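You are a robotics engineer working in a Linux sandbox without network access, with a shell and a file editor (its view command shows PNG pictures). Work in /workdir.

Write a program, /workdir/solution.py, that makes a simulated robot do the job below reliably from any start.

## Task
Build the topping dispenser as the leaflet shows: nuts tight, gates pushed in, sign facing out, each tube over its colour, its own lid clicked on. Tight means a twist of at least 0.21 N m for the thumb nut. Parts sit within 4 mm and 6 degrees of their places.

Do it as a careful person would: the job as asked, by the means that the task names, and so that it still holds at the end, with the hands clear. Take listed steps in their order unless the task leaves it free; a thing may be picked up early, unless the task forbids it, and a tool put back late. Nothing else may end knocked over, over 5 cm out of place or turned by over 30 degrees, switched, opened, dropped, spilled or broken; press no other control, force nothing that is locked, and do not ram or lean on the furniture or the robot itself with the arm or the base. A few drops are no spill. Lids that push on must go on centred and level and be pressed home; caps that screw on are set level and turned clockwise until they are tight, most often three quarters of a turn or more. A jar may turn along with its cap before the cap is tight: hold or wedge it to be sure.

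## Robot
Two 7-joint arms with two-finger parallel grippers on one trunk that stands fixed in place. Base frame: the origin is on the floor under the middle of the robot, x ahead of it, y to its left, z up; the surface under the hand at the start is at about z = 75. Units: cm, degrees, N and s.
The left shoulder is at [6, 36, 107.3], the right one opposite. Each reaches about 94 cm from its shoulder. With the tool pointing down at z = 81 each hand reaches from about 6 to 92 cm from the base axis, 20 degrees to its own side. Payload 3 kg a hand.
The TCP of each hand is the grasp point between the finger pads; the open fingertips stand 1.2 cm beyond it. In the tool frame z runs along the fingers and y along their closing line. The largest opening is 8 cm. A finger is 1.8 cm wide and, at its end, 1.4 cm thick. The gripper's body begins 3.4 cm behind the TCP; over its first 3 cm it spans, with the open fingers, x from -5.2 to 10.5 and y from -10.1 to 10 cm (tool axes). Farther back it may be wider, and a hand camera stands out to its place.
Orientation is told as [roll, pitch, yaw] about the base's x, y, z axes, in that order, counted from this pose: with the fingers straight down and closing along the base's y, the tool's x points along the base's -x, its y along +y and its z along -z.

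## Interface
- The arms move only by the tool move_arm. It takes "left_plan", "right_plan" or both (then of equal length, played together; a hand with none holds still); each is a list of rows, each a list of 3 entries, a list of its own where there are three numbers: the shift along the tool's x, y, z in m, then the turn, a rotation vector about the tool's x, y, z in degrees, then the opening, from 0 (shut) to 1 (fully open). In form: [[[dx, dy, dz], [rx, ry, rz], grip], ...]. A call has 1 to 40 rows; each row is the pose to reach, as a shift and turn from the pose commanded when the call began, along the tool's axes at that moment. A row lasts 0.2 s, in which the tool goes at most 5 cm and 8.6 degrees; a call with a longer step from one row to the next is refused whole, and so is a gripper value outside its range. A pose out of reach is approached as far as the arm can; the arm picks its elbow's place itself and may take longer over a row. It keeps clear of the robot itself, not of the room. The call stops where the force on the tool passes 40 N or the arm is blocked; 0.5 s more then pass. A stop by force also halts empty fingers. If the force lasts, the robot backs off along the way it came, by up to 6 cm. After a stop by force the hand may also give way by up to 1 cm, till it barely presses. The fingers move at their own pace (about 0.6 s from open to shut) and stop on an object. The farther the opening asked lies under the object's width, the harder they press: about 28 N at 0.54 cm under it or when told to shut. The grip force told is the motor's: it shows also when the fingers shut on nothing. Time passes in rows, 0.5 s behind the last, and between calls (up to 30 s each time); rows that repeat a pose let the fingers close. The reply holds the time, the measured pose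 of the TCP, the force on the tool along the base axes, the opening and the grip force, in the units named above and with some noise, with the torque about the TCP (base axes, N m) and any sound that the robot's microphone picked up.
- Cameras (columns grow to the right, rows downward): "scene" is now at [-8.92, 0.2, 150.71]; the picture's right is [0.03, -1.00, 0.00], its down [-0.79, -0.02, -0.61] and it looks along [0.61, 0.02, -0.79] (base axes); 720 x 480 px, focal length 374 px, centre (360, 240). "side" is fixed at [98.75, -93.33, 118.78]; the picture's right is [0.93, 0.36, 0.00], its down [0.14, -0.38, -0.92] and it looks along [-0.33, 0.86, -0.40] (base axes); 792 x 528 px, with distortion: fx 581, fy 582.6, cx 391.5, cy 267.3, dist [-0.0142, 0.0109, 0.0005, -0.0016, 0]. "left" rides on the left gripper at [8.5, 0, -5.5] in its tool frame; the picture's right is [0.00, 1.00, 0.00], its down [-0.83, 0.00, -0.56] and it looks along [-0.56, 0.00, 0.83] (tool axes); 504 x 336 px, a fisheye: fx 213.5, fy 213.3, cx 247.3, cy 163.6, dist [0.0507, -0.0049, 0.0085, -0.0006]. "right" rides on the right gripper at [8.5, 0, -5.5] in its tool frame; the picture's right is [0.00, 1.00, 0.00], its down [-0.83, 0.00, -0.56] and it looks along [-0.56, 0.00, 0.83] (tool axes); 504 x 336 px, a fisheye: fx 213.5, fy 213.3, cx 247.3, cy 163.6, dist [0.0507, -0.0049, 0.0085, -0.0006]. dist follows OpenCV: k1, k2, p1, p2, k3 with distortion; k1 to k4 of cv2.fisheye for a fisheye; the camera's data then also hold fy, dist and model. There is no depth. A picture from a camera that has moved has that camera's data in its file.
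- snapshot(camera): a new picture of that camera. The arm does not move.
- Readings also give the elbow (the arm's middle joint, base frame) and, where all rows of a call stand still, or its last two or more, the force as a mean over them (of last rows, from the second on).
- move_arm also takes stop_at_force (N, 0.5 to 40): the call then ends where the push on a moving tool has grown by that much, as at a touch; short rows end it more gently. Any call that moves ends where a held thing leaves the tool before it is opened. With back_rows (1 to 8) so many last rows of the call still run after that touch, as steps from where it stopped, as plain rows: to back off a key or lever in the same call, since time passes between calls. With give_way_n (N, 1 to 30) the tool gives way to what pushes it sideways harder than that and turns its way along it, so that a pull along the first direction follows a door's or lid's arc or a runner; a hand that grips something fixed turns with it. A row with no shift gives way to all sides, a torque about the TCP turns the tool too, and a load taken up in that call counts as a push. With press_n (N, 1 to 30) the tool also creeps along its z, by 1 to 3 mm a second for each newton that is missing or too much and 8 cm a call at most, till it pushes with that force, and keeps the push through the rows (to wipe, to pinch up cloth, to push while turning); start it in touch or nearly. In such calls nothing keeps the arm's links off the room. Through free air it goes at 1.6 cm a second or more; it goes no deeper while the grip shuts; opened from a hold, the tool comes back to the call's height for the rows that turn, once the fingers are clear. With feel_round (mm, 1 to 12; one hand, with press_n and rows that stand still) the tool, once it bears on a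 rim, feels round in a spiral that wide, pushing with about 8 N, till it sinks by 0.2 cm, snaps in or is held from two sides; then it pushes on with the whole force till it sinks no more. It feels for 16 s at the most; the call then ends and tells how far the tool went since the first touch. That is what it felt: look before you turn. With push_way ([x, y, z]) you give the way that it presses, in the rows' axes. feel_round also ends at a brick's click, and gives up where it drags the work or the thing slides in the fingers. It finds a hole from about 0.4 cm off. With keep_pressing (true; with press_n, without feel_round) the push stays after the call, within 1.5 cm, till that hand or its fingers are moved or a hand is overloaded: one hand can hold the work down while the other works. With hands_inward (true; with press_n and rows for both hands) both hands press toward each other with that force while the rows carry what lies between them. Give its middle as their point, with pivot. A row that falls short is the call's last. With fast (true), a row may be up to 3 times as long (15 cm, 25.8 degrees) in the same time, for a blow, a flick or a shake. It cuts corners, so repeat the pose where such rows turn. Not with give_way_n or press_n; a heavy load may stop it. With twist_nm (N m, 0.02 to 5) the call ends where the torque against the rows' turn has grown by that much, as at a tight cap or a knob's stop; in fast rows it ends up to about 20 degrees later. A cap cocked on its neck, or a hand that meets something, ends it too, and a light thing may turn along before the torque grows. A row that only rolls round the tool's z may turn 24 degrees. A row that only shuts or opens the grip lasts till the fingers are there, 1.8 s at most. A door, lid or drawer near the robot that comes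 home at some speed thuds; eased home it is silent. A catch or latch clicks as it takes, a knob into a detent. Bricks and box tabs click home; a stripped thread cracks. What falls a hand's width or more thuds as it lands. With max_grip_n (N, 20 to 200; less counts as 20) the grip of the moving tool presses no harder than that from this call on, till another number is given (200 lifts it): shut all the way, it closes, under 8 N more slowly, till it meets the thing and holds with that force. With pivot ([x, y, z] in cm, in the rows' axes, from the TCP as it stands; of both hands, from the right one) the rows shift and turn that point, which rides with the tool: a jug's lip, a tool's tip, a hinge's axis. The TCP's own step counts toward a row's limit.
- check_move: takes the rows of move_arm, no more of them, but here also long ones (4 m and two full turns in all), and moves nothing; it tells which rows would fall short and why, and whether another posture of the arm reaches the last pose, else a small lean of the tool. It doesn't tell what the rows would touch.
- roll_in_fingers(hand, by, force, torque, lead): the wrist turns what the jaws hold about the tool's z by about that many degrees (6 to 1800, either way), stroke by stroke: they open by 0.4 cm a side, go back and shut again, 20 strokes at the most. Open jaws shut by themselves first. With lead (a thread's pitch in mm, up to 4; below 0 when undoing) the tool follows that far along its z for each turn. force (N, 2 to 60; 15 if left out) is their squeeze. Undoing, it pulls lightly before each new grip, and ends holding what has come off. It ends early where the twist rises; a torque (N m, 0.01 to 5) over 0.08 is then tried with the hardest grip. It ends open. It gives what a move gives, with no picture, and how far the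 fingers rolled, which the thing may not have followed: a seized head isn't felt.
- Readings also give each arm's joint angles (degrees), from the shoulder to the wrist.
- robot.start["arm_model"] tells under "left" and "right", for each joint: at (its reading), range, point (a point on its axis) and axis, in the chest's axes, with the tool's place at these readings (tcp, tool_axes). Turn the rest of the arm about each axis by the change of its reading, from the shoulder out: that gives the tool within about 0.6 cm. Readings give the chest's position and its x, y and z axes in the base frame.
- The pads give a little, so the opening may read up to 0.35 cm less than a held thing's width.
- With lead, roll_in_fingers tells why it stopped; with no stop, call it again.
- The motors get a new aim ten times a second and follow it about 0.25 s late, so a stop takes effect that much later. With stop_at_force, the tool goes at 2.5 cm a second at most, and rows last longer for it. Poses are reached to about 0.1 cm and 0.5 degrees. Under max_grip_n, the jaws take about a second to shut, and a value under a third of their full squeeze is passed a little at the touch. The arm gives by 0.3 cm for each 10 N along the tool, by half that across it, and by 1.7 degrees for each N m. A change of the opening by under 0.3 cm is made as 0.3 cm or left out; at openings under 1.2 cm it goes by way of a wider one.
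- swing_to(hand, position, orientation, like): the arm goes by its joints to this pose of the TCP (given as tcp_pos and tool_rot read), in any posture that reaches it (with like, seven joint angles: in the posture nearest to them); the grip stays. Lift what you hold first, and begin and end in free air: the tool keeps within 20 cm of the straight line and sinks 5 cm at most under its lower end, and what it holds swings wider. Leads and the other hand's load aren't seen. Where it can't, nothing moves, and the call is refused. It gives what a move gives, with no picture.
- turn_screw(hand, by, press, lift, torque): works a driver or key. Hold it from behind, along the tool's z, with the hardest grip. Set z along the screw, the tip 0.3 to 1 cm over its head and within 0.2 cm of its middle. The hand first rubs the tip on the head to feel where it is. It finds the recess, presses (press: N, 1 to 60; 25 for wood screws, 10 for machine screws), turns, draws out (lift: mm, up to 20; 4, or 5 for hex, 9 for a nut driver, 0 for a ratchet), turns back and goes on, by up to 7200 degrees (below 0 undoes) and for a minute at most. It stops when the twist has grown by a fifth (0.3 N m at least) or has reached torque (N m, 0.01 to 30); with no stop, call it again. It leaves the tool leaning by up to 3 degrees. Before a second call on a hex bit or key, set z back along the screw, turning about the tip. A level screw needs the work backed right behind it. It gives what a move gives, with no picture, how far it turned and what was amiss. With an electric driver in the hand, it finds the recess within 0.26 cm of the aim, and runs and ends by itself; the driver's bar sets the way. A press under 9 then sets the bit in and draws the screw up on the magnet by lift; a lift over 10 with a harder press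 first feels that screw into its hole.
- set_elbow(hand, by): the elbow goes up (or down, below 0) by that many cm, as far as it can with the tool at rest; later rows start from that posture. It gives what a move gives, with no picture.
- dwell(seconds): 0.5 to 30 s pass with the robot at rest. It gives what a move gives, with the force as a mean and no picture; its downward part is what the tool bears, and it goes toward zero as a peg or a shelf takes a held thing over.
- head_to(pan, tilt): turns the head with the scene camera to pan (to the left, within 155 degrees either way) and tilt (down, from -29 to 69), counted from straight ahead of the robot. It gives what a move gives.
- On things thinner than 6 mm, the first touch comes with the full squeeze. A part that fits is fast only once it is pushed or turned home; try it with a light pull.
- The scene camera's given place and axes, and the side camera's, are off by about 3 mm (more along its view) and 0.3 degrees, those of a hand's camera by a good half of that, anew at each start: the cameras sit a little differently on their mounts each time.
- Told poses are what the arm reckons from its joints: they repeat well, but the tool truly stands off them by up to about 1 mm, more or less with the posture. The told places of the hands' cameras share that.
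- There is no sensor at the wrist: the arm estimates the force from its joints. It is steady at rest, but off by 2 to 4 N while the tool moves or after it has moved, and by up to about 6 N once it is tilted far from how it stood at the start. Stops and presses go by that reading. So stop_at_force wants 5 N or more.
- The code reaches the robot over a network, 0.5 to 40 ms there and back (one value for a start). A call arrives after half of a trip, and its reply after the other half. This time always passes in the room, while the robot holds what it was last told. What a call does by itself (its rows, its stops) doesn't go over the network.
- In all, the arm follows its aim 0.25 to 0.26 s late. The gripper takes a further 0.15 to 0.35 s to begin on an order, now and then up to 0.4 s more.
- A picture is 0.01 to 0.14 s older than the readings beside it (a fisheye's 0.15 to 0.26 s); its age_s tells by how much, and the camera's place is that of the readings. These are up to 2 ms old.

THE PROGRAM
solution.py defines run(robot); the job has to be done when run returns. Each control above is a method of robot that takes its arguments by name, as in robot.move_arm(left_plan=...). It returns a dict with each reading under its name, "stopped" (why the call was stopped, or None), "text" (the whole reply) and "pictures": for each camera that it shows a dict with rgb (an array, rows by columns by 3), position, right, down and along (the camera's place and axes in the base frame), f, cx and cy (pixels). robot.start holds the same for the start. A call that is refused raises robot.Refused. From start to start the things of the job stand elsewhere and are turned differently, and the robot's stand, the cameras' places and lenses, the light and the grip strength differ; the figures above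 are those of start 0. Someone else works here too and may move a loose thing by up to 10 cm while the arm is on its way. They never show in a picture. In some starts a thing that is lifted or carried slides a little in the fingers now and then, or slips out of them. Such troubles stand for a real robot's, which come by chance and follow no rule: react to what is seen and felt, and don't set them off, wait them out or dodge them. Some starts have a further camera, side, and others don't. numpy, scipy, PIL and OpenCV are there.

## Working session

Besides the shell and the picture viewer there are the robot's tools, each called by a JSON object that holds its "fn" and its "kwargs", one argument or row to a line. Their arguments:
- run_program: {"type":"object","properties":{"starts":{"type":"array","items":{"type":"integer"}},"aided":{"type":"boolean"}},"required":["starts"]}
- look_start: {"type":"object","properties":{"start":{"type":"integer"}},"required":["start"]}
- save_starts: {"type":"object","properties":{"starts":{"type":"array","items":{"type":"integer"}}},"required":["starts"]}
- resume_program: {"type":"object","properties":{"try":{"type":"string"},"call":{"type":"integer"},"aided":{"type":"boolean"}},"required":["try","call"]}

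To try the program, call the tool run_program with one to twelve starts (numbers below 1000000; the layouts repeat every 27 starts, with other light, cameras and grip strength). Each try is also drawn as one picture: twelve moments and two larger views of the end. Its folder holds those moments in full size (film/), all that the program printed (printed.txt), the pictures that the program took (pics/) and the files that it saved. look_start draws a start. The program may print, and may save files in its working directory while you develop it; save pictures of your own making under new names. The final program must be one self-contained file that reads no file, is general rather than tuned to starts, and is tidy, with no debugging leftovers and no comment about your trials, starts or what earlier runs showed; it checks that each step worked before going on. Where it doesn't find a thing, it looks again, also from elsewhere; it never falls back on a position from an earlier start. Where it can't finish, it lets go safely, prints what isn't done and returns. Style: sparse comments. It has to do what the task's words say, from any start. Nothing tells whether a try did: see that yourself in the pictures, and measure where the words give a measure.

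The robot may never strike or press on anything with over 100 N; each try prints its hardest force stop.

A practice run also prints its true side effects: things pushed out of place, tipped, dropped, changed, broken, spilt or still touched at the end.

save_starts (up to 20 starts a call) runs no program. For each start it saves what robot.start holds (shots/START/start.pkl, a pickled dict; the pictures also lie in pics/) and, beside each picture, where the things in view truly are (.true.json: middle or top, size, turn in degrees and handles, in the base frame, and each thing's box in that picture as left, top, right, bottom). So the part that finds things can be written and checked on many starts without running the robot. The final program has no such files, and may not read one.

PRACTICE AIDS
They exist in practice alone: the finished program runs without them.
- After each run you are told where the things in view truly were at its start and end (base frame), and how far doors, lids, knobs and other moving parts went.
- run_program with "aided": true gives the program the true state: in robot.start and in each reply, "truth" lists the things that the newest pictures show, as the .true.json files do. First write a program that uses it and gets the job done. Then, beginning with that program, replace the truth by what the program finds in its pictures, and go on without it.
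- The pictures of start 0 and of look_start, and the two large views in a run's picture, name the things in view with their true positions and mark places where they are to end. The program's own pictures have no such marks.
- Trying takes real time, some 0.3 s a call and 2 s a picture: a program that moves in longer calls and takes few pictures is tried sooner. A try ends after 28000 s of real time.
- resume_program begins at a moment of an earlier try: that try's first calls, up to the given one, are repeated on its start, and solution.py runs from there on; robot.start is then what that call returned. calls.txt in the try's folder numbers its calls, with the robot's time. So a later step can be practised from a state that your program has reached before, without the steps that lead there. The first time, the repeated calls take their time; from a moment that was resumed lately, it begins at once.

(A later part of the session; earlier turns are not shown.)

```bash
cd /workdir && sed -n 300,620p src/70_handle.py
```

```text
        if abs(taker.gap - giver.gap) < 0.4:
            taker.load, taker.hold, taker.grip, giver.load = thing, inverse(taker.pose) @ thing.pose, grasps[1].grip, None
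        empty = taker if giver.load else giver
        rig.set_jaws(empty, FULLY_OPEN)
        rig.move(empty, empty.pose @ shift(z=-7), 1)
        rig.park(empty)
        self.set_aside(rig.other(empty))

    def clear_away(self, thing, reserved):
        self.make_room(thing, reserved)
        if thing.kind in LARGE and not self.planner.stopover(thing, reserved=reserved):
            place, tenants = self.planner.vacancy(thing, reserved)
            for other in tenants:
                self.clear_away(other, [*reserved, place, *[Thing(ELBOW_ROOM, each.pose) for each in (thing, place)]])
        self.relay(thing, lambda: self.planner.stopover(thing, reserved=reserved))

    def make_room(self, thing, reserved=()):
        reserved = [*reserved, Thing(ELBOW_ROOM, shift(*thing.centre))]
        for other in self.planner.crowders(thing):
            self.relay(other, lambda: self.planner.stopover(other, reserved=reserved))

    def work_loose(self, thing):
        """Slides a part that lies where no grasp fits, or makes room for that. Tells whether it did."""
        if not self.planner.site(thing).open() and (stroke := self.planner.stroke(thing)):
            self.nudge(thing, stroke)
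            return True
        reserved = [Thing(ELBOW_ROOM, shift(*thing.centre))]
        for other in sorted(self.bench.loose, key=lambda each: np.linalg.norm(each.centre - thing.centre)):
            if 0 < np.linalg.norm(other.centre - thing.centre) < 12 and self.planner.stopover(other, reserved=reserved):
                self.clear_away(other, reserved)
                return True
        return False

    def nudge(self, thing, stroke):
        """Slides a part with the shut fingertips and sees where it has got to."""
        rig, hand, before = self.rig, stroke.hand, thing.centre
        log(" nudge", thing.kind.name, P(thing.pose), hand.name, P(stroke.tool), stroke.way, stroke.pressing, stroke.cost)  #DEV
        hover = thing.surface()[:, 2].max() + 4 - stroke.tool[2, 3]
        hand.failures.append(stroke.tool)
        rig.make_ready(hand)
        rig.travel(hand, raised(stroke.tool, hover + 4), FULLY_OPEN)
        if self.confirm(thing, hand):
            tool = shift(*thing.centre - before) @ stroke.tool
            rig.set_jaws(hand, 0)
            self.reach_down(hand, thing, raised(tool, 0.6 * stroke.pressing), 0.5, 8)
            if stroke.pressing:
                rig.move(hand, raised(tool, -0.8), 0.1, stop_at_force=6)
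            start = raised(hand.pose, -0.15 * stroke.pressing)
            rig.play({hand: [start] * 2 + between(start, shift(*stroke.way) @ start, 0.4, 5)}, stop_at_force=22)
            rig.move(hand, raised(hand.pose, hover), 0.5, stop_at_force=25)
            self.bench.relocate(thing, shift(*(hand.pose - start)[:2, 3]) @ thing.pose)
            self.find_again(thing)

    def aim(self, hand, seat):
        """Brings the load to the mouth of its seat, looking at both on the way."""
        rig, parent, views = self.rig, seat.parent, []
        for height in (6, 1.5):
            rig.move(hand, seat.hover(hand, height))
            views.append(rig.look(hand))
            self.check_hold(hand, views[-1])
            if (views[-1].sees(parent.surface(100), self.bench.blockers(parent)).mean() > 0.25
                    and not self.refit(parent, views, FIXED if parent.kind is STAND else IN_PLACE, FAINT)):
                raise Trouble(f"the {parent.kind.name} isn't where it was")
        near, mouth = [seat.pose(seat.depth + short) @ inverse(hand.hold) for short in (0.8, 0.4)]
        if rig.move(hand, near, 0.5, max_grip_n=FIRM, stop_at_force=12) and apart(hand.pose, near)[0] > 0.3:
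            raise Trouble(f"the {hand.load.kind.name} has met something before its seat")
        rig.settle_at(hand, mouth, apply(hand.hold, hand.load.kind.leads), seat.way)

    def shortfall(self, hand, seat):
        return (seat.pose() - hand.load.pose)[:3, 3] @ seat.way

    def slide_in(self, hand, seat):
        """Lowers the load into its seat, feeling round where it catches and pushing where it is tight, and lets go."""
        rig, home, mouth = self.rig, max(seat.stiff + 0.2, seat.depth / 6), max(seat.depth - 0.22, 0.2)
        rig.travel(hand, seat.hover(hand))
        for _ in range(3):
            self.aim(hand, seat)
            rig.move(hand, seat.pose(-0.3) @ inverse(hand.hold), 0.15, stop_at_force=7)
            log("  short", self.shortfall(hand, seat))  #DEV
            if self.shortfall(hand, seat) > mouth:
                before = hand.pose  #DEV
                rig.play({hand: [hand.pose] * 3}, press_n=12, feel_round=3,
                         push_way=(seat.way @ hand.pose[:3, :3]).tolist())
                log("  felt", self.shortfall(hand, seat), difference(np.eye(4), inverse(before) @ hand.pose))  #DEV
            if home < self.shortfall(hand, seat) < mouth:
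                rig.move(hand, seat.pose(-1) @ inverse(hand.hold), 0.15, stop_at_force=22)
                log("  pushed", self.shortfall(hand, seat))  #DEV
            short = self.shortfall(hand, seat)
            if short < home:
                return self.release(hand)
            rig.move(hand, shift(*seat.way * (short - seat.depth - 1.5)) @ hand.pose, 0.4)
        raise Trouble(f"the {hand.load.kind.name} doesn't go home")

    def bear_down(self, hand):
        """Presses on the stand, down and a little toward its middle, so that its far end bears a share too."""
        stand = self.bench.the(STAND).pose
        way = unit(-UP + 0.4 * stand[:3, 0] * np.sign((stand - hand.pose)[:3, 3] @ stand[:3, 0]))
        for force in BRACE_FORCES:
            if not self.bears_down(hand):
                self.rig.play({hand: [hand.pose] * 8}, press_n=force, keep_pressing=True, push_way=(way @ hand.pose[:3, :3]).tolist())
        if not self.bears_down(hand):
            raise Trouble("the other hand doesn't bear on the stand")

    def bears_down(self, hand):
        return hand.reading("contact_force")[2] > 12

    @contextlib.contextmanager
    def held_down(self, hand, seat):
        """Has the other hand hold the stand down, as it would tip under a push from the front.

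        At the end the load is either let go in its slot or drawn clear of it.
        """
        rig, helper = self.rig, self.rig.other(hand)
        rig.park(helper)
        rig.travel(hand, seat.hover(hand))
        rig.set_jaws(helper, BRACE_GAP)
        tool = next((tool for tool in self.planner.braces(helper, seat, hand.hold, 0.7)
                     if rig.route(helper.alone, helper.pose, raised(tool, 2))), None)
        if tool is None:
            hand.failures.append(seat.pose() @ inverse(hand.hold))
            raise Trouble("the other hand can't hold the stand")
        log("  brace", helper.name, P(inverse(self.bench.the(STAND).pose) @ tool), tool[:3, 2])  #DEV
        rig.travel(helper, raised(tool, 2))
        rig.settle_at(helper, raised(tool, 0.4))
        try:
            rig.move(helper, raised(tool, -0.4), 0.1, stop_at_force=6)
            self.bear_down(helper)
            log("  braced", difference(tool, helper.pose), helper.reading("contact_force"))  #DEV
            yield
        finally:
            if hand.load and self.shortfall(hand, seat) < seat.depth - 1.5:
                self.release(hand)
            elif hand.load and self.shortfall(hand, seat) < seat.depth + 1:
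                rig.move(hand, seat.pose(seat.depth + 1.5) @ inverse(hand.hold), 0.2)
            rig.move(helper, raised(tool, 2.5), 0.4)

    def shove(self, hand, seat, lag):
        """Pushes the load home in short steps that each correct its line, unless it lags at the mouth."""
        self.bear_down(self.rig.other(hand))
        commanded, mouth, start = hand.pose, seat.depth - 0.6, self.shortfall(hand, seat)
        unloaded = hand.reading("contact_force")
        for short in np.r_[np.arange(start - 0.5, mouth - 0.5, -0.25), spread(-0.5, min(start, mouth - 0.3), 0.5)[-2::-1]]:
            goal = seat.pose(short) @ inverse(hand.hold)
            commanded = commanded @ inverse(hand.pose) @ goal
            if self.rig.move(hand, goal, 0.13, stop_at_force=25):
                commanded = hand.pose
                break
            log("  shove", short, difference(np.eye(4), inverse(seat.pose(short)) @ hand.load.pose)[:4], hand.reading("contact_force"), self.rig.other(hand).reading("contact_force"))  #DEV
            aside, ahead, _ = (unloaded - hand.reading("contact_force")) @ seat.pose()[:3, :3]
            if abs(aside) > 10 and 1.6 < short < mouth - 1:
                hand.failures.append(hand.pose)
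                self.rig.move(hand, seat.pose(seat.depth + 1.5) @ inverse(hand.hold), 0.2)
                raise Trouble("the stand has given way")
            if (abs(aside) > 13 or ahead > 30 or self.shortfall(hand, seat) > max(short + lag, mouth)
                    or not self.bears_down(self.rig.other(hand))):
                break
        eased = seat.pose(max(self.shortfall(hand, seat) + 0.2, -0.2)) @ inverse(hand.hold)
        self.rig.move(hand, hand.pose @ inverse(commanded) @ eased, 0.3)

    def push_in(self, hand, seat):
        """Pushes the load into a slot that grips it, trying at several places of the mouth, and lets go."""
        with self.held_down(hand, seat):
            for x, z, lag in SLOT_TRIES:
                slot = replace(seat, offset=seat.offset @ shift(x, 0, z))
                self.aim(hand, slot)
                self.shove(hand, slot, lag)
                if self.shortfall(hand, slot) < seat.depth - 1.5:
                    return
                self.rig.move(hand, slot.pose(seat.depth + 1.5) @ inverse(hand.hold), 0.2)
            raise Trouble(f"the {hand.load.kind.name} has missed its slot")

    def push_home(self, thing, grasp, seat):
        """Takes hold of a part again and pushes on while it is seen to stick out of its slot."""
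        rig, hand = self.rig, grasp.hand
        for _ in range(3):
            views = [rig.look(hand), *self.measure_stand(hand)]
            self.refit(seat.parent, views, IN_PLACE, SURE)
            short = self.sticking_out(thing, seat, views)
            if short < 0.25:
                return
            thing.pose, hand.hold, hand.grip = seat.pose(short), grasp.hold, grasp.grip
            tool = thing.pose @ inverse(hand.hold)
            rig.set_jaws(hand, hand.grip.width + hand.grip.play)
            with self.held_down(hand, seat):
                rig.move(hand, raised(tool, 4), 1)
                self.reach_down(hand, thing, tool, 0.5, 8)
                rig.set_jaws(hand, 0)
                hand.load = thing
                self.shove(hand, seat, 0.8)

    def sticking_out(self, thing, seat, views):
        seen = max((examine(thing.kind, seat.pose(short), views, self.bench.others(thing), IN_SLOT, reach=9, starts=30)
                    for short in np.linspace(0, seat.depth, 11)), key=score_of)
        log("  sticks out", difference(np.eye(4), inverse(seat.pose()) @ seen.pose), seen.score)  #DEV
        return (seat.pose() - seen.pose)[:3, 3] @ seat.way if seen.score > SEEN else 0

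    def come_over(self, point, opening):
        """Brings the handier hand over a point, pointing down, with its last joint in the middle of its range."""
        tool = pointing_down(point)
        hand = max(self.rig.hands, key=lambda each: 10 * min(each.slack(tool), 4) + each.side * point[1]
                   - apart(each.pose, tool)[0] / 3)
        tool = tool @ turn(z=hand.side * (hand.posture(tool)[0][6] + 45))
        self.rig.make_ready(hand)
        self.rig.travel(hand, raised(tool, 3), opening)
        return hand, tool

    def roll(self, hand, tool, angle, squeeze):
        """Winds the wrist back and rolls a nut by one stroke, clear of the joint's limits. Tells whether it is tight."""
        rig, tool = self.rig, raised(tool, hand.pose[2, 3] - tool[2, 3])
        start = -hand.side * (hand.posture(hand.pose)[0][6] + 45)
        path = [tool @ turn(z=part) for part in np.linspace(start, -angle / 2, int(abs(start + angle / 2) / 8) + 2)]
        rig.play({hand: path + path[-1:]})
        rig.raise_elbow(hand, 2)
        reply = rig.call("roll_in_fingers", hand=hand.name, by=angle, force=squeeze, lead=np.sign(angle) * NUT_LEAD,
                         torque=NUT_TORQUE if angle > 0 else 3 * NUT_TORQUE)
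        log("  rolled", hand.reading("joint angles"))  #DEV
        hand.opening = hand.gap
        return "torque asked for" in (reply["stopped"] or "")

    def screw(self, nut, strokes):
        rig = self.rig
        hand, tool = self.come_over(apply(nut.pose, (0, 0, 2.65)), 4.6)
        rig.settle_at(hand, tool)
        tight = any(self.roll(hand, tool, *stroke) for stroke in strokes)
        rig.move(hand, raised(hand.pose, 9), 1.5)
        self.measure_stand(hand)
        return tight

    def tighten(self, nut):
        """Screws a nut down. One that stops short of the bridge is undone a little first."""
        for strokes in (SCREWING, UNSCREWING + SCREWING):
            if self.screw(nut, strokes) and self.touch(apply(nut.pose, (0, 0, NUT_HEIGHT)), 6) < 0.3:
                return
        raise Trouble("the thumb nut doesn't get tight on the bridge")

    def touch(self, point, force):
        """Presses down at a point with the shut fingers. Gives how far over it they stop."""
        rig = self.rig
        hand, tool = self.come_over(point + FINGERTIP * UP, 0)
        rig.settle_at(hand, raised(tool, 1.5))
        rig.move(hand, raised(tool, -2.3), 0.1, stop_at_force=force)
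        height = hand.pose[2, 3] - tool[2, 3]
        rig.move(hand, raised(tool, 3), 0.5)
        log("  touched", height)  #DEV
        return height

    def click(self, lid):
        for force in (28, 37):
            height = self.touch(apply(lid.pose, (0, 0, 1.4)), force)
            log("  pressed", height, self.rig.heard)  #DEV
            if "snap" in self.rig.heard:
                break
        if height > (0.35 if "snap" in self.rig.heard else 0.15):
            raise Trouble(f"the {lid.kind.name} doesn't click on")

    def fetch(self, thing, target):
        """Takes a thing by a grasp that also suits the site that target(thing) gives, changing its hold if need be."""
        def direct():
            return self.planner.grasp(self.planner.site(thing), target(thing))

        if not direct():
            self.make_room(thing)
            for _ in range(4):
                if thing.kind.long and tilt_of(thing.pose) > 130 and self.planner.handover(thing)[0]:
                    self.turn_over(thing)
                elif not direct():
                    self.relay(thing, lambda: self.planner.stopover(thing, target(thing)))
        return self.take(thing, direct)

    def install(self, things, seat):
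        """Fits the handiest of some like parts and returns it."""
        planner, target = self.planner, partial(self.planner.target, seat=seat)
        grasps = {thing: planner.grasp(planner.site(thing), target(thing)) for thing in things}
        thing = min(list(filter(seat.has_hold_of, things)) or things,
                    key=lambda each: grasps[each].cost if grasps[each] else 2000 - planner.site(each).open())
        if seat.has_hold_of(thing):
            grasp = grasps[thing] or planner.grasp(planner.site(thing), planner.site(thing, seat.pose()))
        else:
            grasp = self.fetch(thing, target)
            (self.push_in if seat.gripping else self.slide_in)(grasp.hand, seat)
        if seat.gripping:
            self.push_home(thing, grasp, seat)
        thing.pose = seat.pose()
        if not self.in_place(thing, grasp.hand, seat.stiff):
            self.rig.lost.append(thing)
            raise Trouble(f"the {thing.kind.name} isn't in its place")
        thing.parent = seat.parent
        return thing

    def in_place(self, thing, hand, proud=0.0):
        """Whether a part is seen where it belongs, from where the hand is or else from round it."""
        for look in (lambda: [self.rig.look(hand)], lambda: self.look_round(hand, thing.centre)):
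            seen = examine(thing.kind, raised(thing.pose, proud / 2), look(), self.bench.others(thing), ASKEW,
                           reach=15, starts=100)
            distance, angle = apart(raised(thing.pose, proud / 2), seen.pose)
            log("  seated", difference(thing.pose, seen.pose), seen.score)  #DEV
            sway = np.linalg.norm(thing.kind.shape.skin @ (seen.pose - thing.pose)[:3, :3].T, axis=1).max()
            if seen.score > POSSIBLE and distance < 0.5 + proud / 2 and angle < 8 and (sway < 0.6 or thing.kind not in LARGE):
                return True
        return False

    def recover(self):
        """Puts down what the hands still hold after a trouble, and looks for what has got lost or moved."""
        rig = self.rig
        for hand in rig.hands:
            if hand.load:
                self.set_aside(hand)
            elif hand.opening < FULLY_OPEN:
                rig.set_jaws(hand, hand.gap + (hand.opening == 0))
                if hand.pose[2, 3] < 104 and hand.slack(raised(hand.pose, 4)) > 0:
                    with contextlib.suppress(Trouble):
                        rig.move(hand, raised(hand.pose, 4), 1)
        self.measure_stand(self.nearer_hand(self.bench.the(STAND).centre))
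        while rig.lost:
            self.find_again(rig.lost[-1])
            rig.lost.pop()
```

```bash
cd /workdir && grep -vE "^\[[0-9]+ [0-9]+s\]   (refit|seen)" runs/048_start157/log.txt | cut -c1-220 | sed -n 1,120p; cat src/40_find.py | sed -n 1,228p
```

```text
[0 0s] STEP 0 survey
[28 119s]     set_elbow {'hand': 'left', 'by': 15} left [46.04, 49.93, 112.18] F [-0.8, 1.1, -0.2] T [-0.15, -0.15, 0.08] gap 7.99 left hand out of reach, approached as far as the arm can: row 1
[28 119s]    elbow [-1.01  3.69 -0.19] [ -1.8 -24.7 -15.2 135.7  -7.2  68.2 -13.1]
[29 120s]     swing_to {'hand': 'left', 'position': [46.0, 50.0, 112.0], 'orientation': [0, 0, 0], 'like': [-19.28, -23.7, 0.0, 135.38, -0.0, 68.32, -19.28]} left [46.0, 50.0, 112.0] F [-0.6, 1.5, 0.4] T [-0.17, -0.13, 0
[35 179s] mount [ 0.02 -0.05 -0.06 -0.06  0.04 -0.05] 9
[35 179s] mount [ 0.02 -0.03  0.05 -0.23 -0.09  0.22] 9
[35 180s] STEP 1 flip
[35 271s]  nudge bridge (48.96 3.85 76.35|90.3 t180.0) left (47.18 3.96 77.99|15.0 t170.0) [3.06 2.57 0.  ] True 7.17
[39 294s]     move_arm {'max_grip_n': 200} left [47.2, 4.01, 84.4] F [0.3, 0.5, -1.0] T [-0.08, 0.14, 0.04] gap 0.00 left joints allow a turn about the tool's z of: [120.0, -290.0]
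[40 296s]     move_arm {'stop_at_force': 8} left [47.17, 3.68, 78.47] F [0.7, 1.1, 0.0] T [-0.04, -0.01, 0.34] gap 0.00 left joints allow a turn about the tool's z of: [120.0, -290.0]
[41 300s]     move_arm {'stop_at_force': 6} left [47.29, 3.68, 77.56] F [-0.7, 0.6, 0.1] T [-0.02, -0.13, 0.22] gap 0.00 left joints allow a turn about the tool's z of: [120.0, -290.0] | stopped in row 13 (left hand): th
[42 307s]     move_arm {'stop_at_force': 22} left [50.27, 6.11, 77.56] F [-3.6, -2.8, 3.7] T [-0.14, -0.33, 0.08] gap 0.00 left joints allow a turn about the tool's z of: [110.0, -290.0]
[43 309s]     move_arm {'stop_at_force': 25} left [50.33, 6.28, 79.76] F [-0.2, 0.3, -3.0] T [-0.05, -0.04, 0.01] gap 0.00 left joints allow a turn about the tool's z of: [110.0, -290.0]
[45 314s]     move_arm {'max_grip_n': 200} left [52.16, 6.2, 94.97] F [-0.5, 1.4, -1.1] T [-0.07, -0.05, 0.03] gap 7.99 left joints allow a turn about the tool's z of: [210.0, -120.0]
[50 461s]   searched bridge [52.04  6.22 75.55] [('(52.04 6.22 76.35|90.5 t180.0)', 1.0), ('(52.42 12.60 75.00|97.4 t0.0)', 0.51)]
[50 548s]   searched bridge [52.42 12.6  75.8 ] [('(52.42 12.60 75.00|97.4 t0.0)', 0.51), ('(52.42 12.60 75.00|97.4 t0.0)', 0.52)]
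[50 635s]   searched bridge [53.4   5.07 75.8 ] [('(53.40 5.07 75.00|97.4 t0.0)', 0.33), ('(53.40 5.07 75.00|97.4 t0.0)', 0.33)]
[50 639s]  take bridge (52.42 12.60 75.00|97.4 t0.0) right Grip(centre=(0, 0, 2.46), width=5.54, yaws=(90, 270), cost=2.46, play=0.66, pitches=(-180, 180), rough=False, slant=(0, 0, 0)) lean 0 3.88
[52 655s]     set_elbow {'hand': 'left', 'by': 15} left [45.92, 50.02, 111.9] F [-0.2, 0.2, -0.2] T [-0.02, 0.18, 0.03] gap 7.99 left hand out of reach, approached as far as the arm can: row 1
[52 655s]    elbow [-2.09  7.7  -0.91] [ 14.5 -27.4 -29.8 135.4 -13.9  69.7  -7.2]
[53 656s]     swing_to {'hand': 'left', 'position': [46.0, 50.0, 112.0], 'orientation': [0, 0, 0], 'like': [-19.28, -23.7, 0.0, 135.38, -0.0, 68.32, -19.28]} left [45.98, 50.02, 112.0] F [-0.3, 1.7, 0.0] T [-0.1, 0.05, 0
[55 661s]     set_elbow {'hand': 'right', 'by': 15} right [52.44, 12.66, 88.26] F [-1.0, 0.0, -0.4] T [0.12, -0.05, -0.27] gap 7.99 right hand out of reach, approached as far as the arm can: row 1
[55 661s]    elbow [ 3.43 -3.17 -0.61] [  29.1   35.9   19.7   98.1  -15.    48.6 -131.9]
[57 665s]     move_arm {'stop_at_force': 14} right [52.48, 12.61, 79.95] F [-1.3, 0.0, 1.6] T [-0.05, 0.07, -0.04] gap 7.99 right joints allow a turn about the tool's z of: [290.0, -90.0]
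[59 667s]     move_arm {'max_grip_n': 200} right [52.49, 12.61, 79.97] F [-1.3, 0.0, 1.7] T [-0.04, 0.06, -0.03] gap 6.21 right joints allow a turn about the tool's z of: [290.0, -90.0]
[60 668s]     move_arm {'stop_at_force': 14} right [52.45, 12.74, 78.54] F [-0.6, -1.0, 0.5] T [0.04, -0.12, -0.23] gap 6.21 right joints allow a turn about the tool's z of: [290.0, -90.0]
[61 669s]     move_arm {'stop_at_force': 6} right [52.5, 12.71, 77.46] F [-0.6, -0.6, 0.8] T [0.04, 0.05, 0.02] gap 6.21 right joints allow a turn about the tool's z of: [290.0, -90.0]
[63 675s]     move_arm {'max_grip_n': 200} right [52.49, 12.71, 77.44] F [-0.7, -0.8, 1.0] T [-0.24, 0.07, -0.15] gap 5.67 right joints allow a turn about the tool's z of: [290.0, -90.0]
[63 675s]   gripped 5.67 23.5 [-0.7 -0.8  1. ] [ 0.01 -0.01 -0.02 -0.01  0.1   0.08]
[65 678s]     set_elbow {'hand': 'right', 'by': 15} right [52.47, 12.72, 79.48] F [-0.7, 0.0, -0.9] T [-0.08, 0.04, -0.19] gap 5.67 right hand out of reach, approached as far as the arm can: row 1
[65 678s]    elbow [ 0.88 -0.72 -0.18] [  42.9   43.6    3.8   96.9   -4.    39.7 -138.7]
[65 686s]   carry [2, 5, 7, 10, 12, 12, 12, 12, 12, 12, 12, 13, 14, 14, 14, 14, 13, 12, 11, 9, 7, 6, 6, 6, 6, 6, 6, 6, 6, 6, 4, 2, 1, 1] 
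[67 699s]     set_elbow {'hand': 'right', 'by': 15} right [76.31, -21.88, 80.34] F [-0.2, -0.2, -0.1] T [0.02, -0.04, -0.14] gap 5.67 right hand out of reach, approached as far as the arm can: row 1
[67 699s]    elbow [-0.18  1.27 -0.21] [15.3 49.6 -4.9 84.2  5.2 46.1  8.6]
[68 701s]   hold [-0.05  0.02] 0.64 gap 5.67
[69 703s]     move_arm {'stop_at_force': 6} right [76.41, -21.76, 77.82] F [-1.2, -0.6, -0.5] T [0.09, -0.08, 0.05] gap 5.67 right joints allow a turn about the tool's z of: [130.0, -240.0]
[70 704s]     move_arm {'stop_at_force': 6} right [76.43, -21.76, 77.43] F [-1.7, -1.8, 1.0] T [0.39, -0.09, 0.06] gap 5.67 right joints allow a turn about the tool's z of: [130.0, -240.0]
[71 707s]     move_arm {'max_grip_n': 200} right [76.45, -21.77, 77.43] F [-1.0, -1.8, 3.5] T [0.31, -0.07, 0.04] gap 6.56 right joints allow a turn about the tool's z of: [130.0, -240.0]
[72 708s] OVER (76.47 -21.77 75.00|90.0 t0.0)
[74 710s]     move_arm {'max_grip_n': 200} right [76.48, -21.78, 95.05] F [-0.5, -1.1, 0.8] T [0.2, 0.07, -0.08] gap 7.97 right joints allow a turn about the tool's z of: [130.0, -230.0]
[79 742s]   searched bridge [ 76.47 -21.77  75.8 ] [('(76.47 -21.77 75.00|90.0 t0.0)', 1.0), ('(76.51 -21.77 75.00|89.8 t0.0)', 0.69)]
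[79 742s] FOUND (76.51 -21.77 75.00|89.8 t0.0)
[79 742s] OVER (76.51 -21.77 75.00|89.8 t0.0)
[85 794s]   searched bridge [ 76.51 -21.77  75.8 ] [('(76.51 -21.77 75.00|89.8 t0.0)', 1.0), ('(76.52 -21.78 75.00|89.8 t0.0)', 0.69)]
[85 794s] FOUND (76.52 -21.78 75.00|89.8 t0.0)
[85 795s]  take sign holder (64.73 -15.72 75.00|113.7 t0.0) right Grip(centre=(0, 0, 1.95), width=1.9, yaws=(0, 180), cost=0, play=1.6, pitches=(-20, 20), rough=False, slant=(0, 0, 0)) lean 0 0.69
[88 810s]     move_arm {'stop_at_force': 14} right [64.74, -15.74, 79.94] F [-0.4, -0.4, 1.0] T [0.11, -0.1, 0.22] gap 7.97 right joints allow a turn about the tool's z of: [250.0, -150.0]
[90 812s]     move_arm {'max_grip_n': 200} right [64.72, -15.74, 79.92] F [0.1, -0.6, 1.0] T [0.12, -0.04, 0.19] gap 3.54 right joints allow a turn about the tool's z of: [250.0, -150.0]
[91 813s]     move_arm {'stop_at_force': 14} right [64.72, -15.66, 78.5] F [-1.6, -0.5, 0.8] T [0.14, -0.2, 0.17] gap 3.54 right joints allow a turn about the tool's z of: [250.0, -150.0]
[92 814s]     move_arm {'stop_at_force': 6} right [64.72, -15.73, 76.92] F [-1.6, -0.4, 1.5] T [0.1, -0.19, 0.19] gap 3.54 right joints allow a turn about the tool's z of: [250.0, -150.0]
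[94 816s]     move_arm {'max_grip_n': 200} right [64.71, -15.71, 76.93] F [-1.3, -0.5, 0.9] T [0.11, -0.14, 0.22] gap 1.84 right joints allow a turn about the tool's z of: [250.0, -150.0]
[94 816s]   gripped 1.84 23.9 [-1.3 -0.5  0.9] [ 0.   -0.   -0.02 -0.1  -0.26  0.25]
[95 819s]   carry [0, 2, 4, 4, 4, 4, 4, 4, 4, 6, 6, 6, 6, 5, 4, 4, 4, 3, 0, 0] 
[98 832s]   hold [ 0. -0.] 0.65 gap 1.84
[99 834s]     move_arm {'stop_at_force': 6} right [64.47, -42.77, 77.28] F [-1.5, -0.8, 0.4] T [0.21, 0.01, -0.15] gap 1.84 right joints allow a turn about the tool's z of: [160.0, -240.0]
[100 835s]     move_arm {'stop_at_force': 6} right [64.44, -42.75, 76.93] F [-0.6, -1.1, 1.8] T [0.14, 0.07, -0.1] gap 1.84 right joints allow a turn about the tool's z of: [160.0, -240.0]
[101 836s]     move_arm {'max_grip_n': 200} right [64.46, -42.75, 76.86] F [-0.6, -0.9, 1.5] T [0.17, 0.19, -0.12] gap 3.02 right joints allow a turn about the tool's z of: [160.0, -240.0]
[102 838s]  take sign holder (64.45 -42.76 75.00|0.0 t0.0) right Grip(centre=(0, 0, 1.95), width=1.9, yaws=(0, 180), cost=0, play=1.6, pitches=(-20, 20), rough=False, slant=(0, 0, 0)) lean 0 0.69
[104 840s]     move_arm {'max_grip_n': 200} right [64.47, -42.83, 88.27] F [0.3, 0.1, 0.2] T [0.07, 0.13, -0.13] gap 7.99 right joints allow a turn about the tool's z of: [160.0, -240.0]
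[106 843s]     move_arm {'stop_at_force': 14} right [64.6, -42.82, 79.93] F [-1.2, -0.6, 0.7] T [0.23, 0.03, 0.03] gap 7.99 right joints allow a turn about the tool's z of: [160.0, -240.0]
[108 846s]     move_arm {'max_grip_n': 200} right [64.57, -42.76, 79.93] F [-1.0, -1.0, -0.5] T [0.28, -0.02, 0.0] gap 3.51 right joints allow a turn about the tool's z of: [160.0, -240.0]
[109 846s]     move_arm {'stop_at_force': 14} right [64.52, -42.82, 78.46] F [-0.1, -0.2, 0.9] T [0.22, -0.06, -0.02] gap 3.51 right joints allow a turn about the tool's z of: [160.0, -240.0]
[110 847s]     move_arm {'stop_at_force': 6} right [64.53, -42.76, 77.0] F [-0.3, -0.2, 1.5] T [0.32, -0.02, -0.01] gap 3.51 right joints allow a turn about the tool's z of: [160.0, -240.0]
[113 849s]     move_arm {'max_grip_n': 200} right [64.52, -42.83, 76.91] F [0.0, -1.3, 0.4] T [0.36, 0.11, -0.06] gap 1.84 right joints allow a turn about the tool's z of: [160.0, -240.0]
[113 849s]   gripped 1.84 23.8 [ 0.  -1.3  0.4] [-0.02 -0.   -0.04 -0.1   0.    0.05]
[114 853s]   carry [0, 3, 4, 4, 4, 6, 6, 6, 6, 6, 4, 4, 4, 4, 4, 4, 4, 2, 0] 
[117 866s]   hold [ 0.04 -0.01] 0.59 gap 1.84
[118 867s]     move_arm {'stop_at_force': 6} right [64.7, -15.72, 77.32] F [-0.6, 0.0, -0.5] T [0.14, 0.02, 0.19] gap 1.84 right joints allow a turn about the tool's z of: [250.0, -150.0]
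[119 868s]     move_arm {'stop_at_force': 6} right [64.67, -15.71, 76.92] F [-0.4, 0.4, 1.7] T [0.0, -0.1, 0.12] gap 1.84 right joints allow a turn about the tool's z of: [250.0, -150.0]
[120 870s]     move_arm {'max_grip_n': 200} right [64.66, -15.72, 76.92] F [-0.6, 0.5, -0.2] T [0.12, 0.0, 0.1] gap 3.02 right joints allow a turn about the tool's z of: [250.0, -150.0]
[122 874s] end; cpu 209.11


# ---------------------------------------------------------------- finding things

LARGE = (STAND, RACK, BRIDGE, HOLDER, TRAY)
SMALL = (*LIDS, *(TUBE, GATE, CUP, VALVE) * 3, NUT, NUT)


class Sweep:
    """The edges and colours of several views, laid over each other level by level on a grid."""
    CELL = 0.35
    BINS = 12
    HEIGHT = 13

    def __init__(self, views, low, high, masked=()):
        self.views, self.low = views, np.array(low, float)
        self.size = np.ceil((high - self.low) / self.CELL).astype(int)
        self.masks = [view.plan_mask(masked) for view in views]
        self.planes = {}

    def blend(self, level, layer):
        total = np.int16(0)
        for view, mask in zip(self.views, self.masks):
            zoom = PLAN_FOCAL / max(view.eye[2] - TABLE_Z - level * self.CELL, 2)
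            corner = (self.low - view.eye[:2]) * zoom + PLAN_HALF
            mapping = np.array([[zoom * self.CELL, 0, corner[1]], [0, zoom * self.CELL, corner[0]]])
            total = total + cv2.warpAffine(cv2.copyTo(view.plan[layer], mask), mapping, self.size[::-1].tolist(),
                                           flags=cv2.INTER_LINEAR | cv2.WARP_INVERSE_MAP)
        return total

    def plane(self, level, layer):
        """In per cent, a colour's share, or for a number the evidence of edges that run that way."""
        planes = self.planes.setdefault(level, {})
        if not planes:
            planes["scale"] = 100 / (self.blend(level, "weight") + np.float32(8))
        if layer in COLOURS and layer not in planes:
            planes[layer] = (self.blend(level, layer) * planes["scale"]).astype(np.int8)
        elif layer not in planes:
            first, second = [part * planes["scale"] for part in cv2.split(self.blend(level, "edges"))]
            for k, angle in enumerate(np.linspace(0, 2 * np.pi, self.BINS, endpoint=False, dtype=np.float32)):
                planes[k] = (first * np.cos(angle) + second * np.sin(angle)).astype(np.int8)
        return planes[layer]

    def total(self, cells, layers, low, high):
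        result = np.zeros(high - low, np.int16)
        for (x, y, level), layer in zip(cells.tolist(), layers):
            x0, y0 = low[0] + x, low[1] + y
            part = self.plane(level, layer)[max(x0, 0):max(high[0] + x, 0), max(y0, 0):max(high[1] + y, 0)]
            x0, y0 = max(-x0, 0), max(-y0, 0)
            result[x0:x0 + part.shape[0], y0:y0 + part.shape[1]] += part
        return result / np.float32(100 * len(cells))

    def proposals(self, kind, rest, count, centre=None, reach=None, yaws=None):
        """The likeliest poses of a kind that lies as rest says, but anywhere and turned any way."""
        shape = kind.shape
        rest = shift(*-apply(rest, shape.centre)[:2]) @ rest
        edges, (spots, colours) = shape.outline(apply(inverse(rest), [0, 0, 60])), shape.painted(None, 60)
        top = apply(rest, shape.skin)[:, 2].min() + self.HEIGHT
        edges = thinned(edges[apply(rest, edges[:, :3])[:, 2] < top], 150)
        spots, colours = [part[apply(rest, spots)[:, 2] < top] for part in (spots, colours)]
        low, high = np.zeros(2, int), self.size
        if centre is not None:
            low, high = [np.clip((centre[:2] + side * reach - self.low) / self.CELL, 0, self.size).astype(int)
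                         for side in SIDES]
            if (low == high).any():
                return []
        yaws = yaws or (0, max(kind.period, 1) if abs(rest[2, 2]) > 0.99 else 360)
        best, best_yaw = np.full(high - low, -1, np.float32), np.zeros(high - low, np.float32)
        for yaw in np.arange(*yaws, np.degrees(0.6 / shape.radius)):
            pose = turn(z=yaw) @ rest
            ways = edges[:, 3:] @ pose[:3, :3].T
            bins = np.round(np.arctan2(ways[:, 1], ways[:, 0]) / np.pi * self.BINS).astype(int) % self.BINS
            score = self.total(np.round(apply(pose, edges[:, :3]) / self.CELL).astype(int), bins.tolist(), low, high)
            score *= 0.1 + self.total(np.round(apply(pose, spots) / self.CELL).astype(int), colours, low, high)
            best_yaw[score > best] = yaw
            np.maximum(best, score, out=best)
        peaks = np.argwhere(best == cv2.dilate(best, np.ones((7, 7), np.uint8)))
        peaks = peaks[np.argsort(-best[tuple(peaks.T)])[:count]]
        return [(best[x, y], shift(*self.low + (low + (x, y)) * self.CELL, TABLE_Z) @ turn(z=best_yaw[x, y]) @ rest)
                for x, y in peaks]


ON_TABLE = (0.4, 0.4, 0, 0, 0, 4)
ASKEW = (0.3, 0.3, 0.2, 3, 3, 3)
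LEANING = (0.4, 0.4, 0.4, 8, 8, 6)
GLOSSY = (STAND, NUT)


def score_of(thing):
    return thing.score


def best_views(shape, pose, views, blockers, count):
    points = apply(pose, thinned(shape.skin, 30))
    worth = [view.sees(points, blockers).mean() / np.linalg.norm(points.mean(0) - view.eye) for view in views]
    return [views[k] for k in np.argsort(worth)[::-1][:count] if worth[k] >= 0.3 * max(worth)]


def colour_match(shape, pose, views, blockers):
    matches = []
    for view in views:
        points, colours = shape.painted(apply(inverse(pose), view.eye), 200)
        points = apply(pose, points)
        pixels, seen = view.project(points), view.sees(points, blockers)
        for colour in set(colours):
            chosen = seen & (colours == colour)
            if chosen.any():
                matches.extend(likeness(colour, view.tones(pixels[None, chosen]))[0])
    return sum(matches) / (len(matches) + 2)


def shows_other_face(bridge, view, blockers):
    """Whether a view shows ribs on what should be the bridge's plain face, or none where they should be."""
    eye, ribs = apply(inverse(bridge), view.eye), []
    for rib in BRIDGE_RIBS:
        patch = np.array([[(rib + x, y, 1.3 if eye[2] > 0 else -0.1) for x in spread(-0.8, 0.8, 0.1)]
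                          for y in spread(-1.8, 1.8, 0.6)])
        points = apply(bridge, patch)
        if np.linalg.norm(eye - (rib, 0, 0)) < min(30, 2 * abs(eye[2])) and view.sees(np.vstack(points), blockers).all():
            profile = np.median(view.tones(view.project(points)).mean(2), axis=0)
            ribs.append(np.abs(2 * profile[2:-2] - profile[4:] - profile[:-4]).max() > 0.09)
    return len(ribs) >= 4 and sum(ribs) <= 1 if eye[2] > 0 else sum(ribs) >= 3


def examine(kind, guess, views, others, sigma=ON_TABLE, **search):
    """Fits a kind near a guess. The thing's score tells how well it matches the pictures."""
    blockers = outlines(others)
    views = best_views(kind.shape, guess, views, blockers, 4 if kind.shape.radius < 8 else 8)
    guesses = [guess] + [guess @ twin for twin in kind.twins if sigma in (ON_TABLE, ASKEW)]
    pose, edges = max((fit(kind.shape, each, views, sigma, blockers, **search) for each in guesses), key=lambda f: f[1])
    if kind is BRIDGE and shows_other_face(pose, views[0], blockers):
        pose, edges = pose @ shift(z=1.2) @ UPSIDE_DOWN, 0.8 * edges
    glare = ramp(edges, 0.5, 0.9) if kind in GLOSSY else 0
    return Thing(kind, pose, edges * max(colour_match(kind.shape, pose, views, blockers), glare) ** 0.5)


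def overlaps(thing, others, depth=0.25):
    """Whether a thing runs into another one that it can't have knocked away."""
    for other in others:
        if other.kind in (RACK, HOLDER) and thing.pose[2, 3] > TABLE_Z + 0.4 and tilt_of(thing.pose) < 5:
            continue
        if thing.kind.shape.radius > 8 and other.kind in SMALL and not other.parent:
            continue
        if other.kind is LEAFLET and other.distance(thing.surface()).min() < 0:
            x, y, _ = apply(inverse(other.pose), thing.surface()).T
            if all(((side * y > 2 * depth) & (np.abs(x) < 20)).any() for side in SIDES):
                return True
        offset = np.linalg.norm(thing.centre - other.centre)
        if offset < thing.kind.shape.radius + other.kind.shape.radius:
            for first, second in ((thing, other), (other, thing)):
                distances = first.distance(second.surface(400))
                if offset < 2.2 or distances.min() < -depth or (distances < 0).mean() > 0.5 * depth:
                    return True
    return False


def candidates(kind, rests, sweep, known, ground, count):
    """Examines the likeliest places of a kind on the table or on another thing, for each way that it may lie."""
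    found, level = [], ground.pose[2, 3] + ground.kind.deck
    for rest in rests:
        proposals = sweep.proposals(kind, raised(rest, level - TABLE_Z), 60, ground.centre, ground.kind.shape.radius)
        things = (Thing(kind, pose) for _, pose in proposals)
        free = (thing for thing in things
                if ground.distance(np.r_[thing.centre[:2], level]) < 0.3 and not overlaps(thing, known, 0.6))
        found += [examine(kind, thing.pose, sweep.views, known) for thing in itertools.islice(free, count)]
    return found


def leaning(things, views, known):
    """The best pose near any of some guesses for a thing that may be tilted any way."""
    kind, about = things[0].kind, shift(*things[0].kind.shape.centre)

    def refined(seen, jolt=np.zeros(6)):
        seen = Thing(kind, nudged(seen.pose @ about, jolt) @ inverse(about))
        for _ in range(2):
            seen = examine(kind, seen.pose, views, known, LEANING, reach=15, about=about[:3, 3], starts=200)
        unsound = seen.surface()[:, 2].min() < TABLE_Z - 0.3 or overlaps(seen, known, 0.6)
        return replace(seen, score=seen.score * (0.7 if unsound else 1))

    best = max(map(refined, things), key=score_of)
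    for jolt in np.random.default_rng(0).normal(0, np.linspace(2.5, 0, 10)[:, None] * LEANING):
        best = max(best, refined(best, jolt), key=score_of)
    return best


def in_rack(kinds, rack, sweep, known):
    found = []
    for kind, (x, y, _, floor) in itertools.product(kinds, RACK_HOLES):
        if kind.name in (TUBE.name, VALVE.name):
            for _, pose in sweep.proposals(kind, shift(z=floor), 1, apply(rack.pose, (x, y, 0)), 1):
                found.append(examine(kind, pose, sweep.views, known))
    return found


def on_table(table, points, border=0.0):
    return (np.abs(apply(inverse(table.pose), points)[..., :2]) < TABLE_HALF - border).all()


def accept(found, wanted, known, least):
    """Moves the best of the found things that don't run into each other from wanted to known."""
    for thing in sorted(found, key=lambda thing: -thing.score):
        if thing.score >= least and thing.kind in wanted and not overlaps(thing, known):
            wanted.remove(thing.kind)
            known.append(thing)


def colourfulness(sign, views, blockers):
    """The evidence that the sign's front shows a pink and a green label; below zero where it is seen blank."""
    points, total = apply(sign, [[(middle + x, -0.25, 1.8) for x in spread(-2.4, 2.4, 0.2)] for middle in (0, 6)]), 0
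    for view in views:
        pink, green = view.tones(view.project(points)) @ [1, -1, 0]
        seen = view.sees(points[0], blockers) & view.sees(points[1], blockers)
        total += max(-unit(view.eye - sign[:3, 3]) @ sign[:3, 1], 0) ** 2 * (pink - green - 0.17) @ seen
    return total


def pinkness(tube, views, others):
    """Ranks a tube's filling from green (low) to pink (high). The wall is clear only where seen face on."""
    blockers = outlines(others, tube)
    wall = np.vstack([circle(0, 0, z, 2.5, 0.5)[:, :3] for z in (3.6, 4.6, 5.6, 6.6)])
    points, normals = apply(tube.pose, wall), wall * [0.4, 0.4, 0] @ tube.pose[:3, :3].T
    values, weights = [], []
    for view in views:
        way, pixels = view.eye - points, view.project(points)
        facing = np.maximum((way * normals).sum(1) / np.linalg.norm(way, axis=1), 0)
        weights.append(facing ** 4 * view.sees(points, blockers) + 1e-9)
        values.append(view.tones(pixels[None])[0] @ [0.75, -1.25, 0.5])
    return np.average(values, weights=weights)
```

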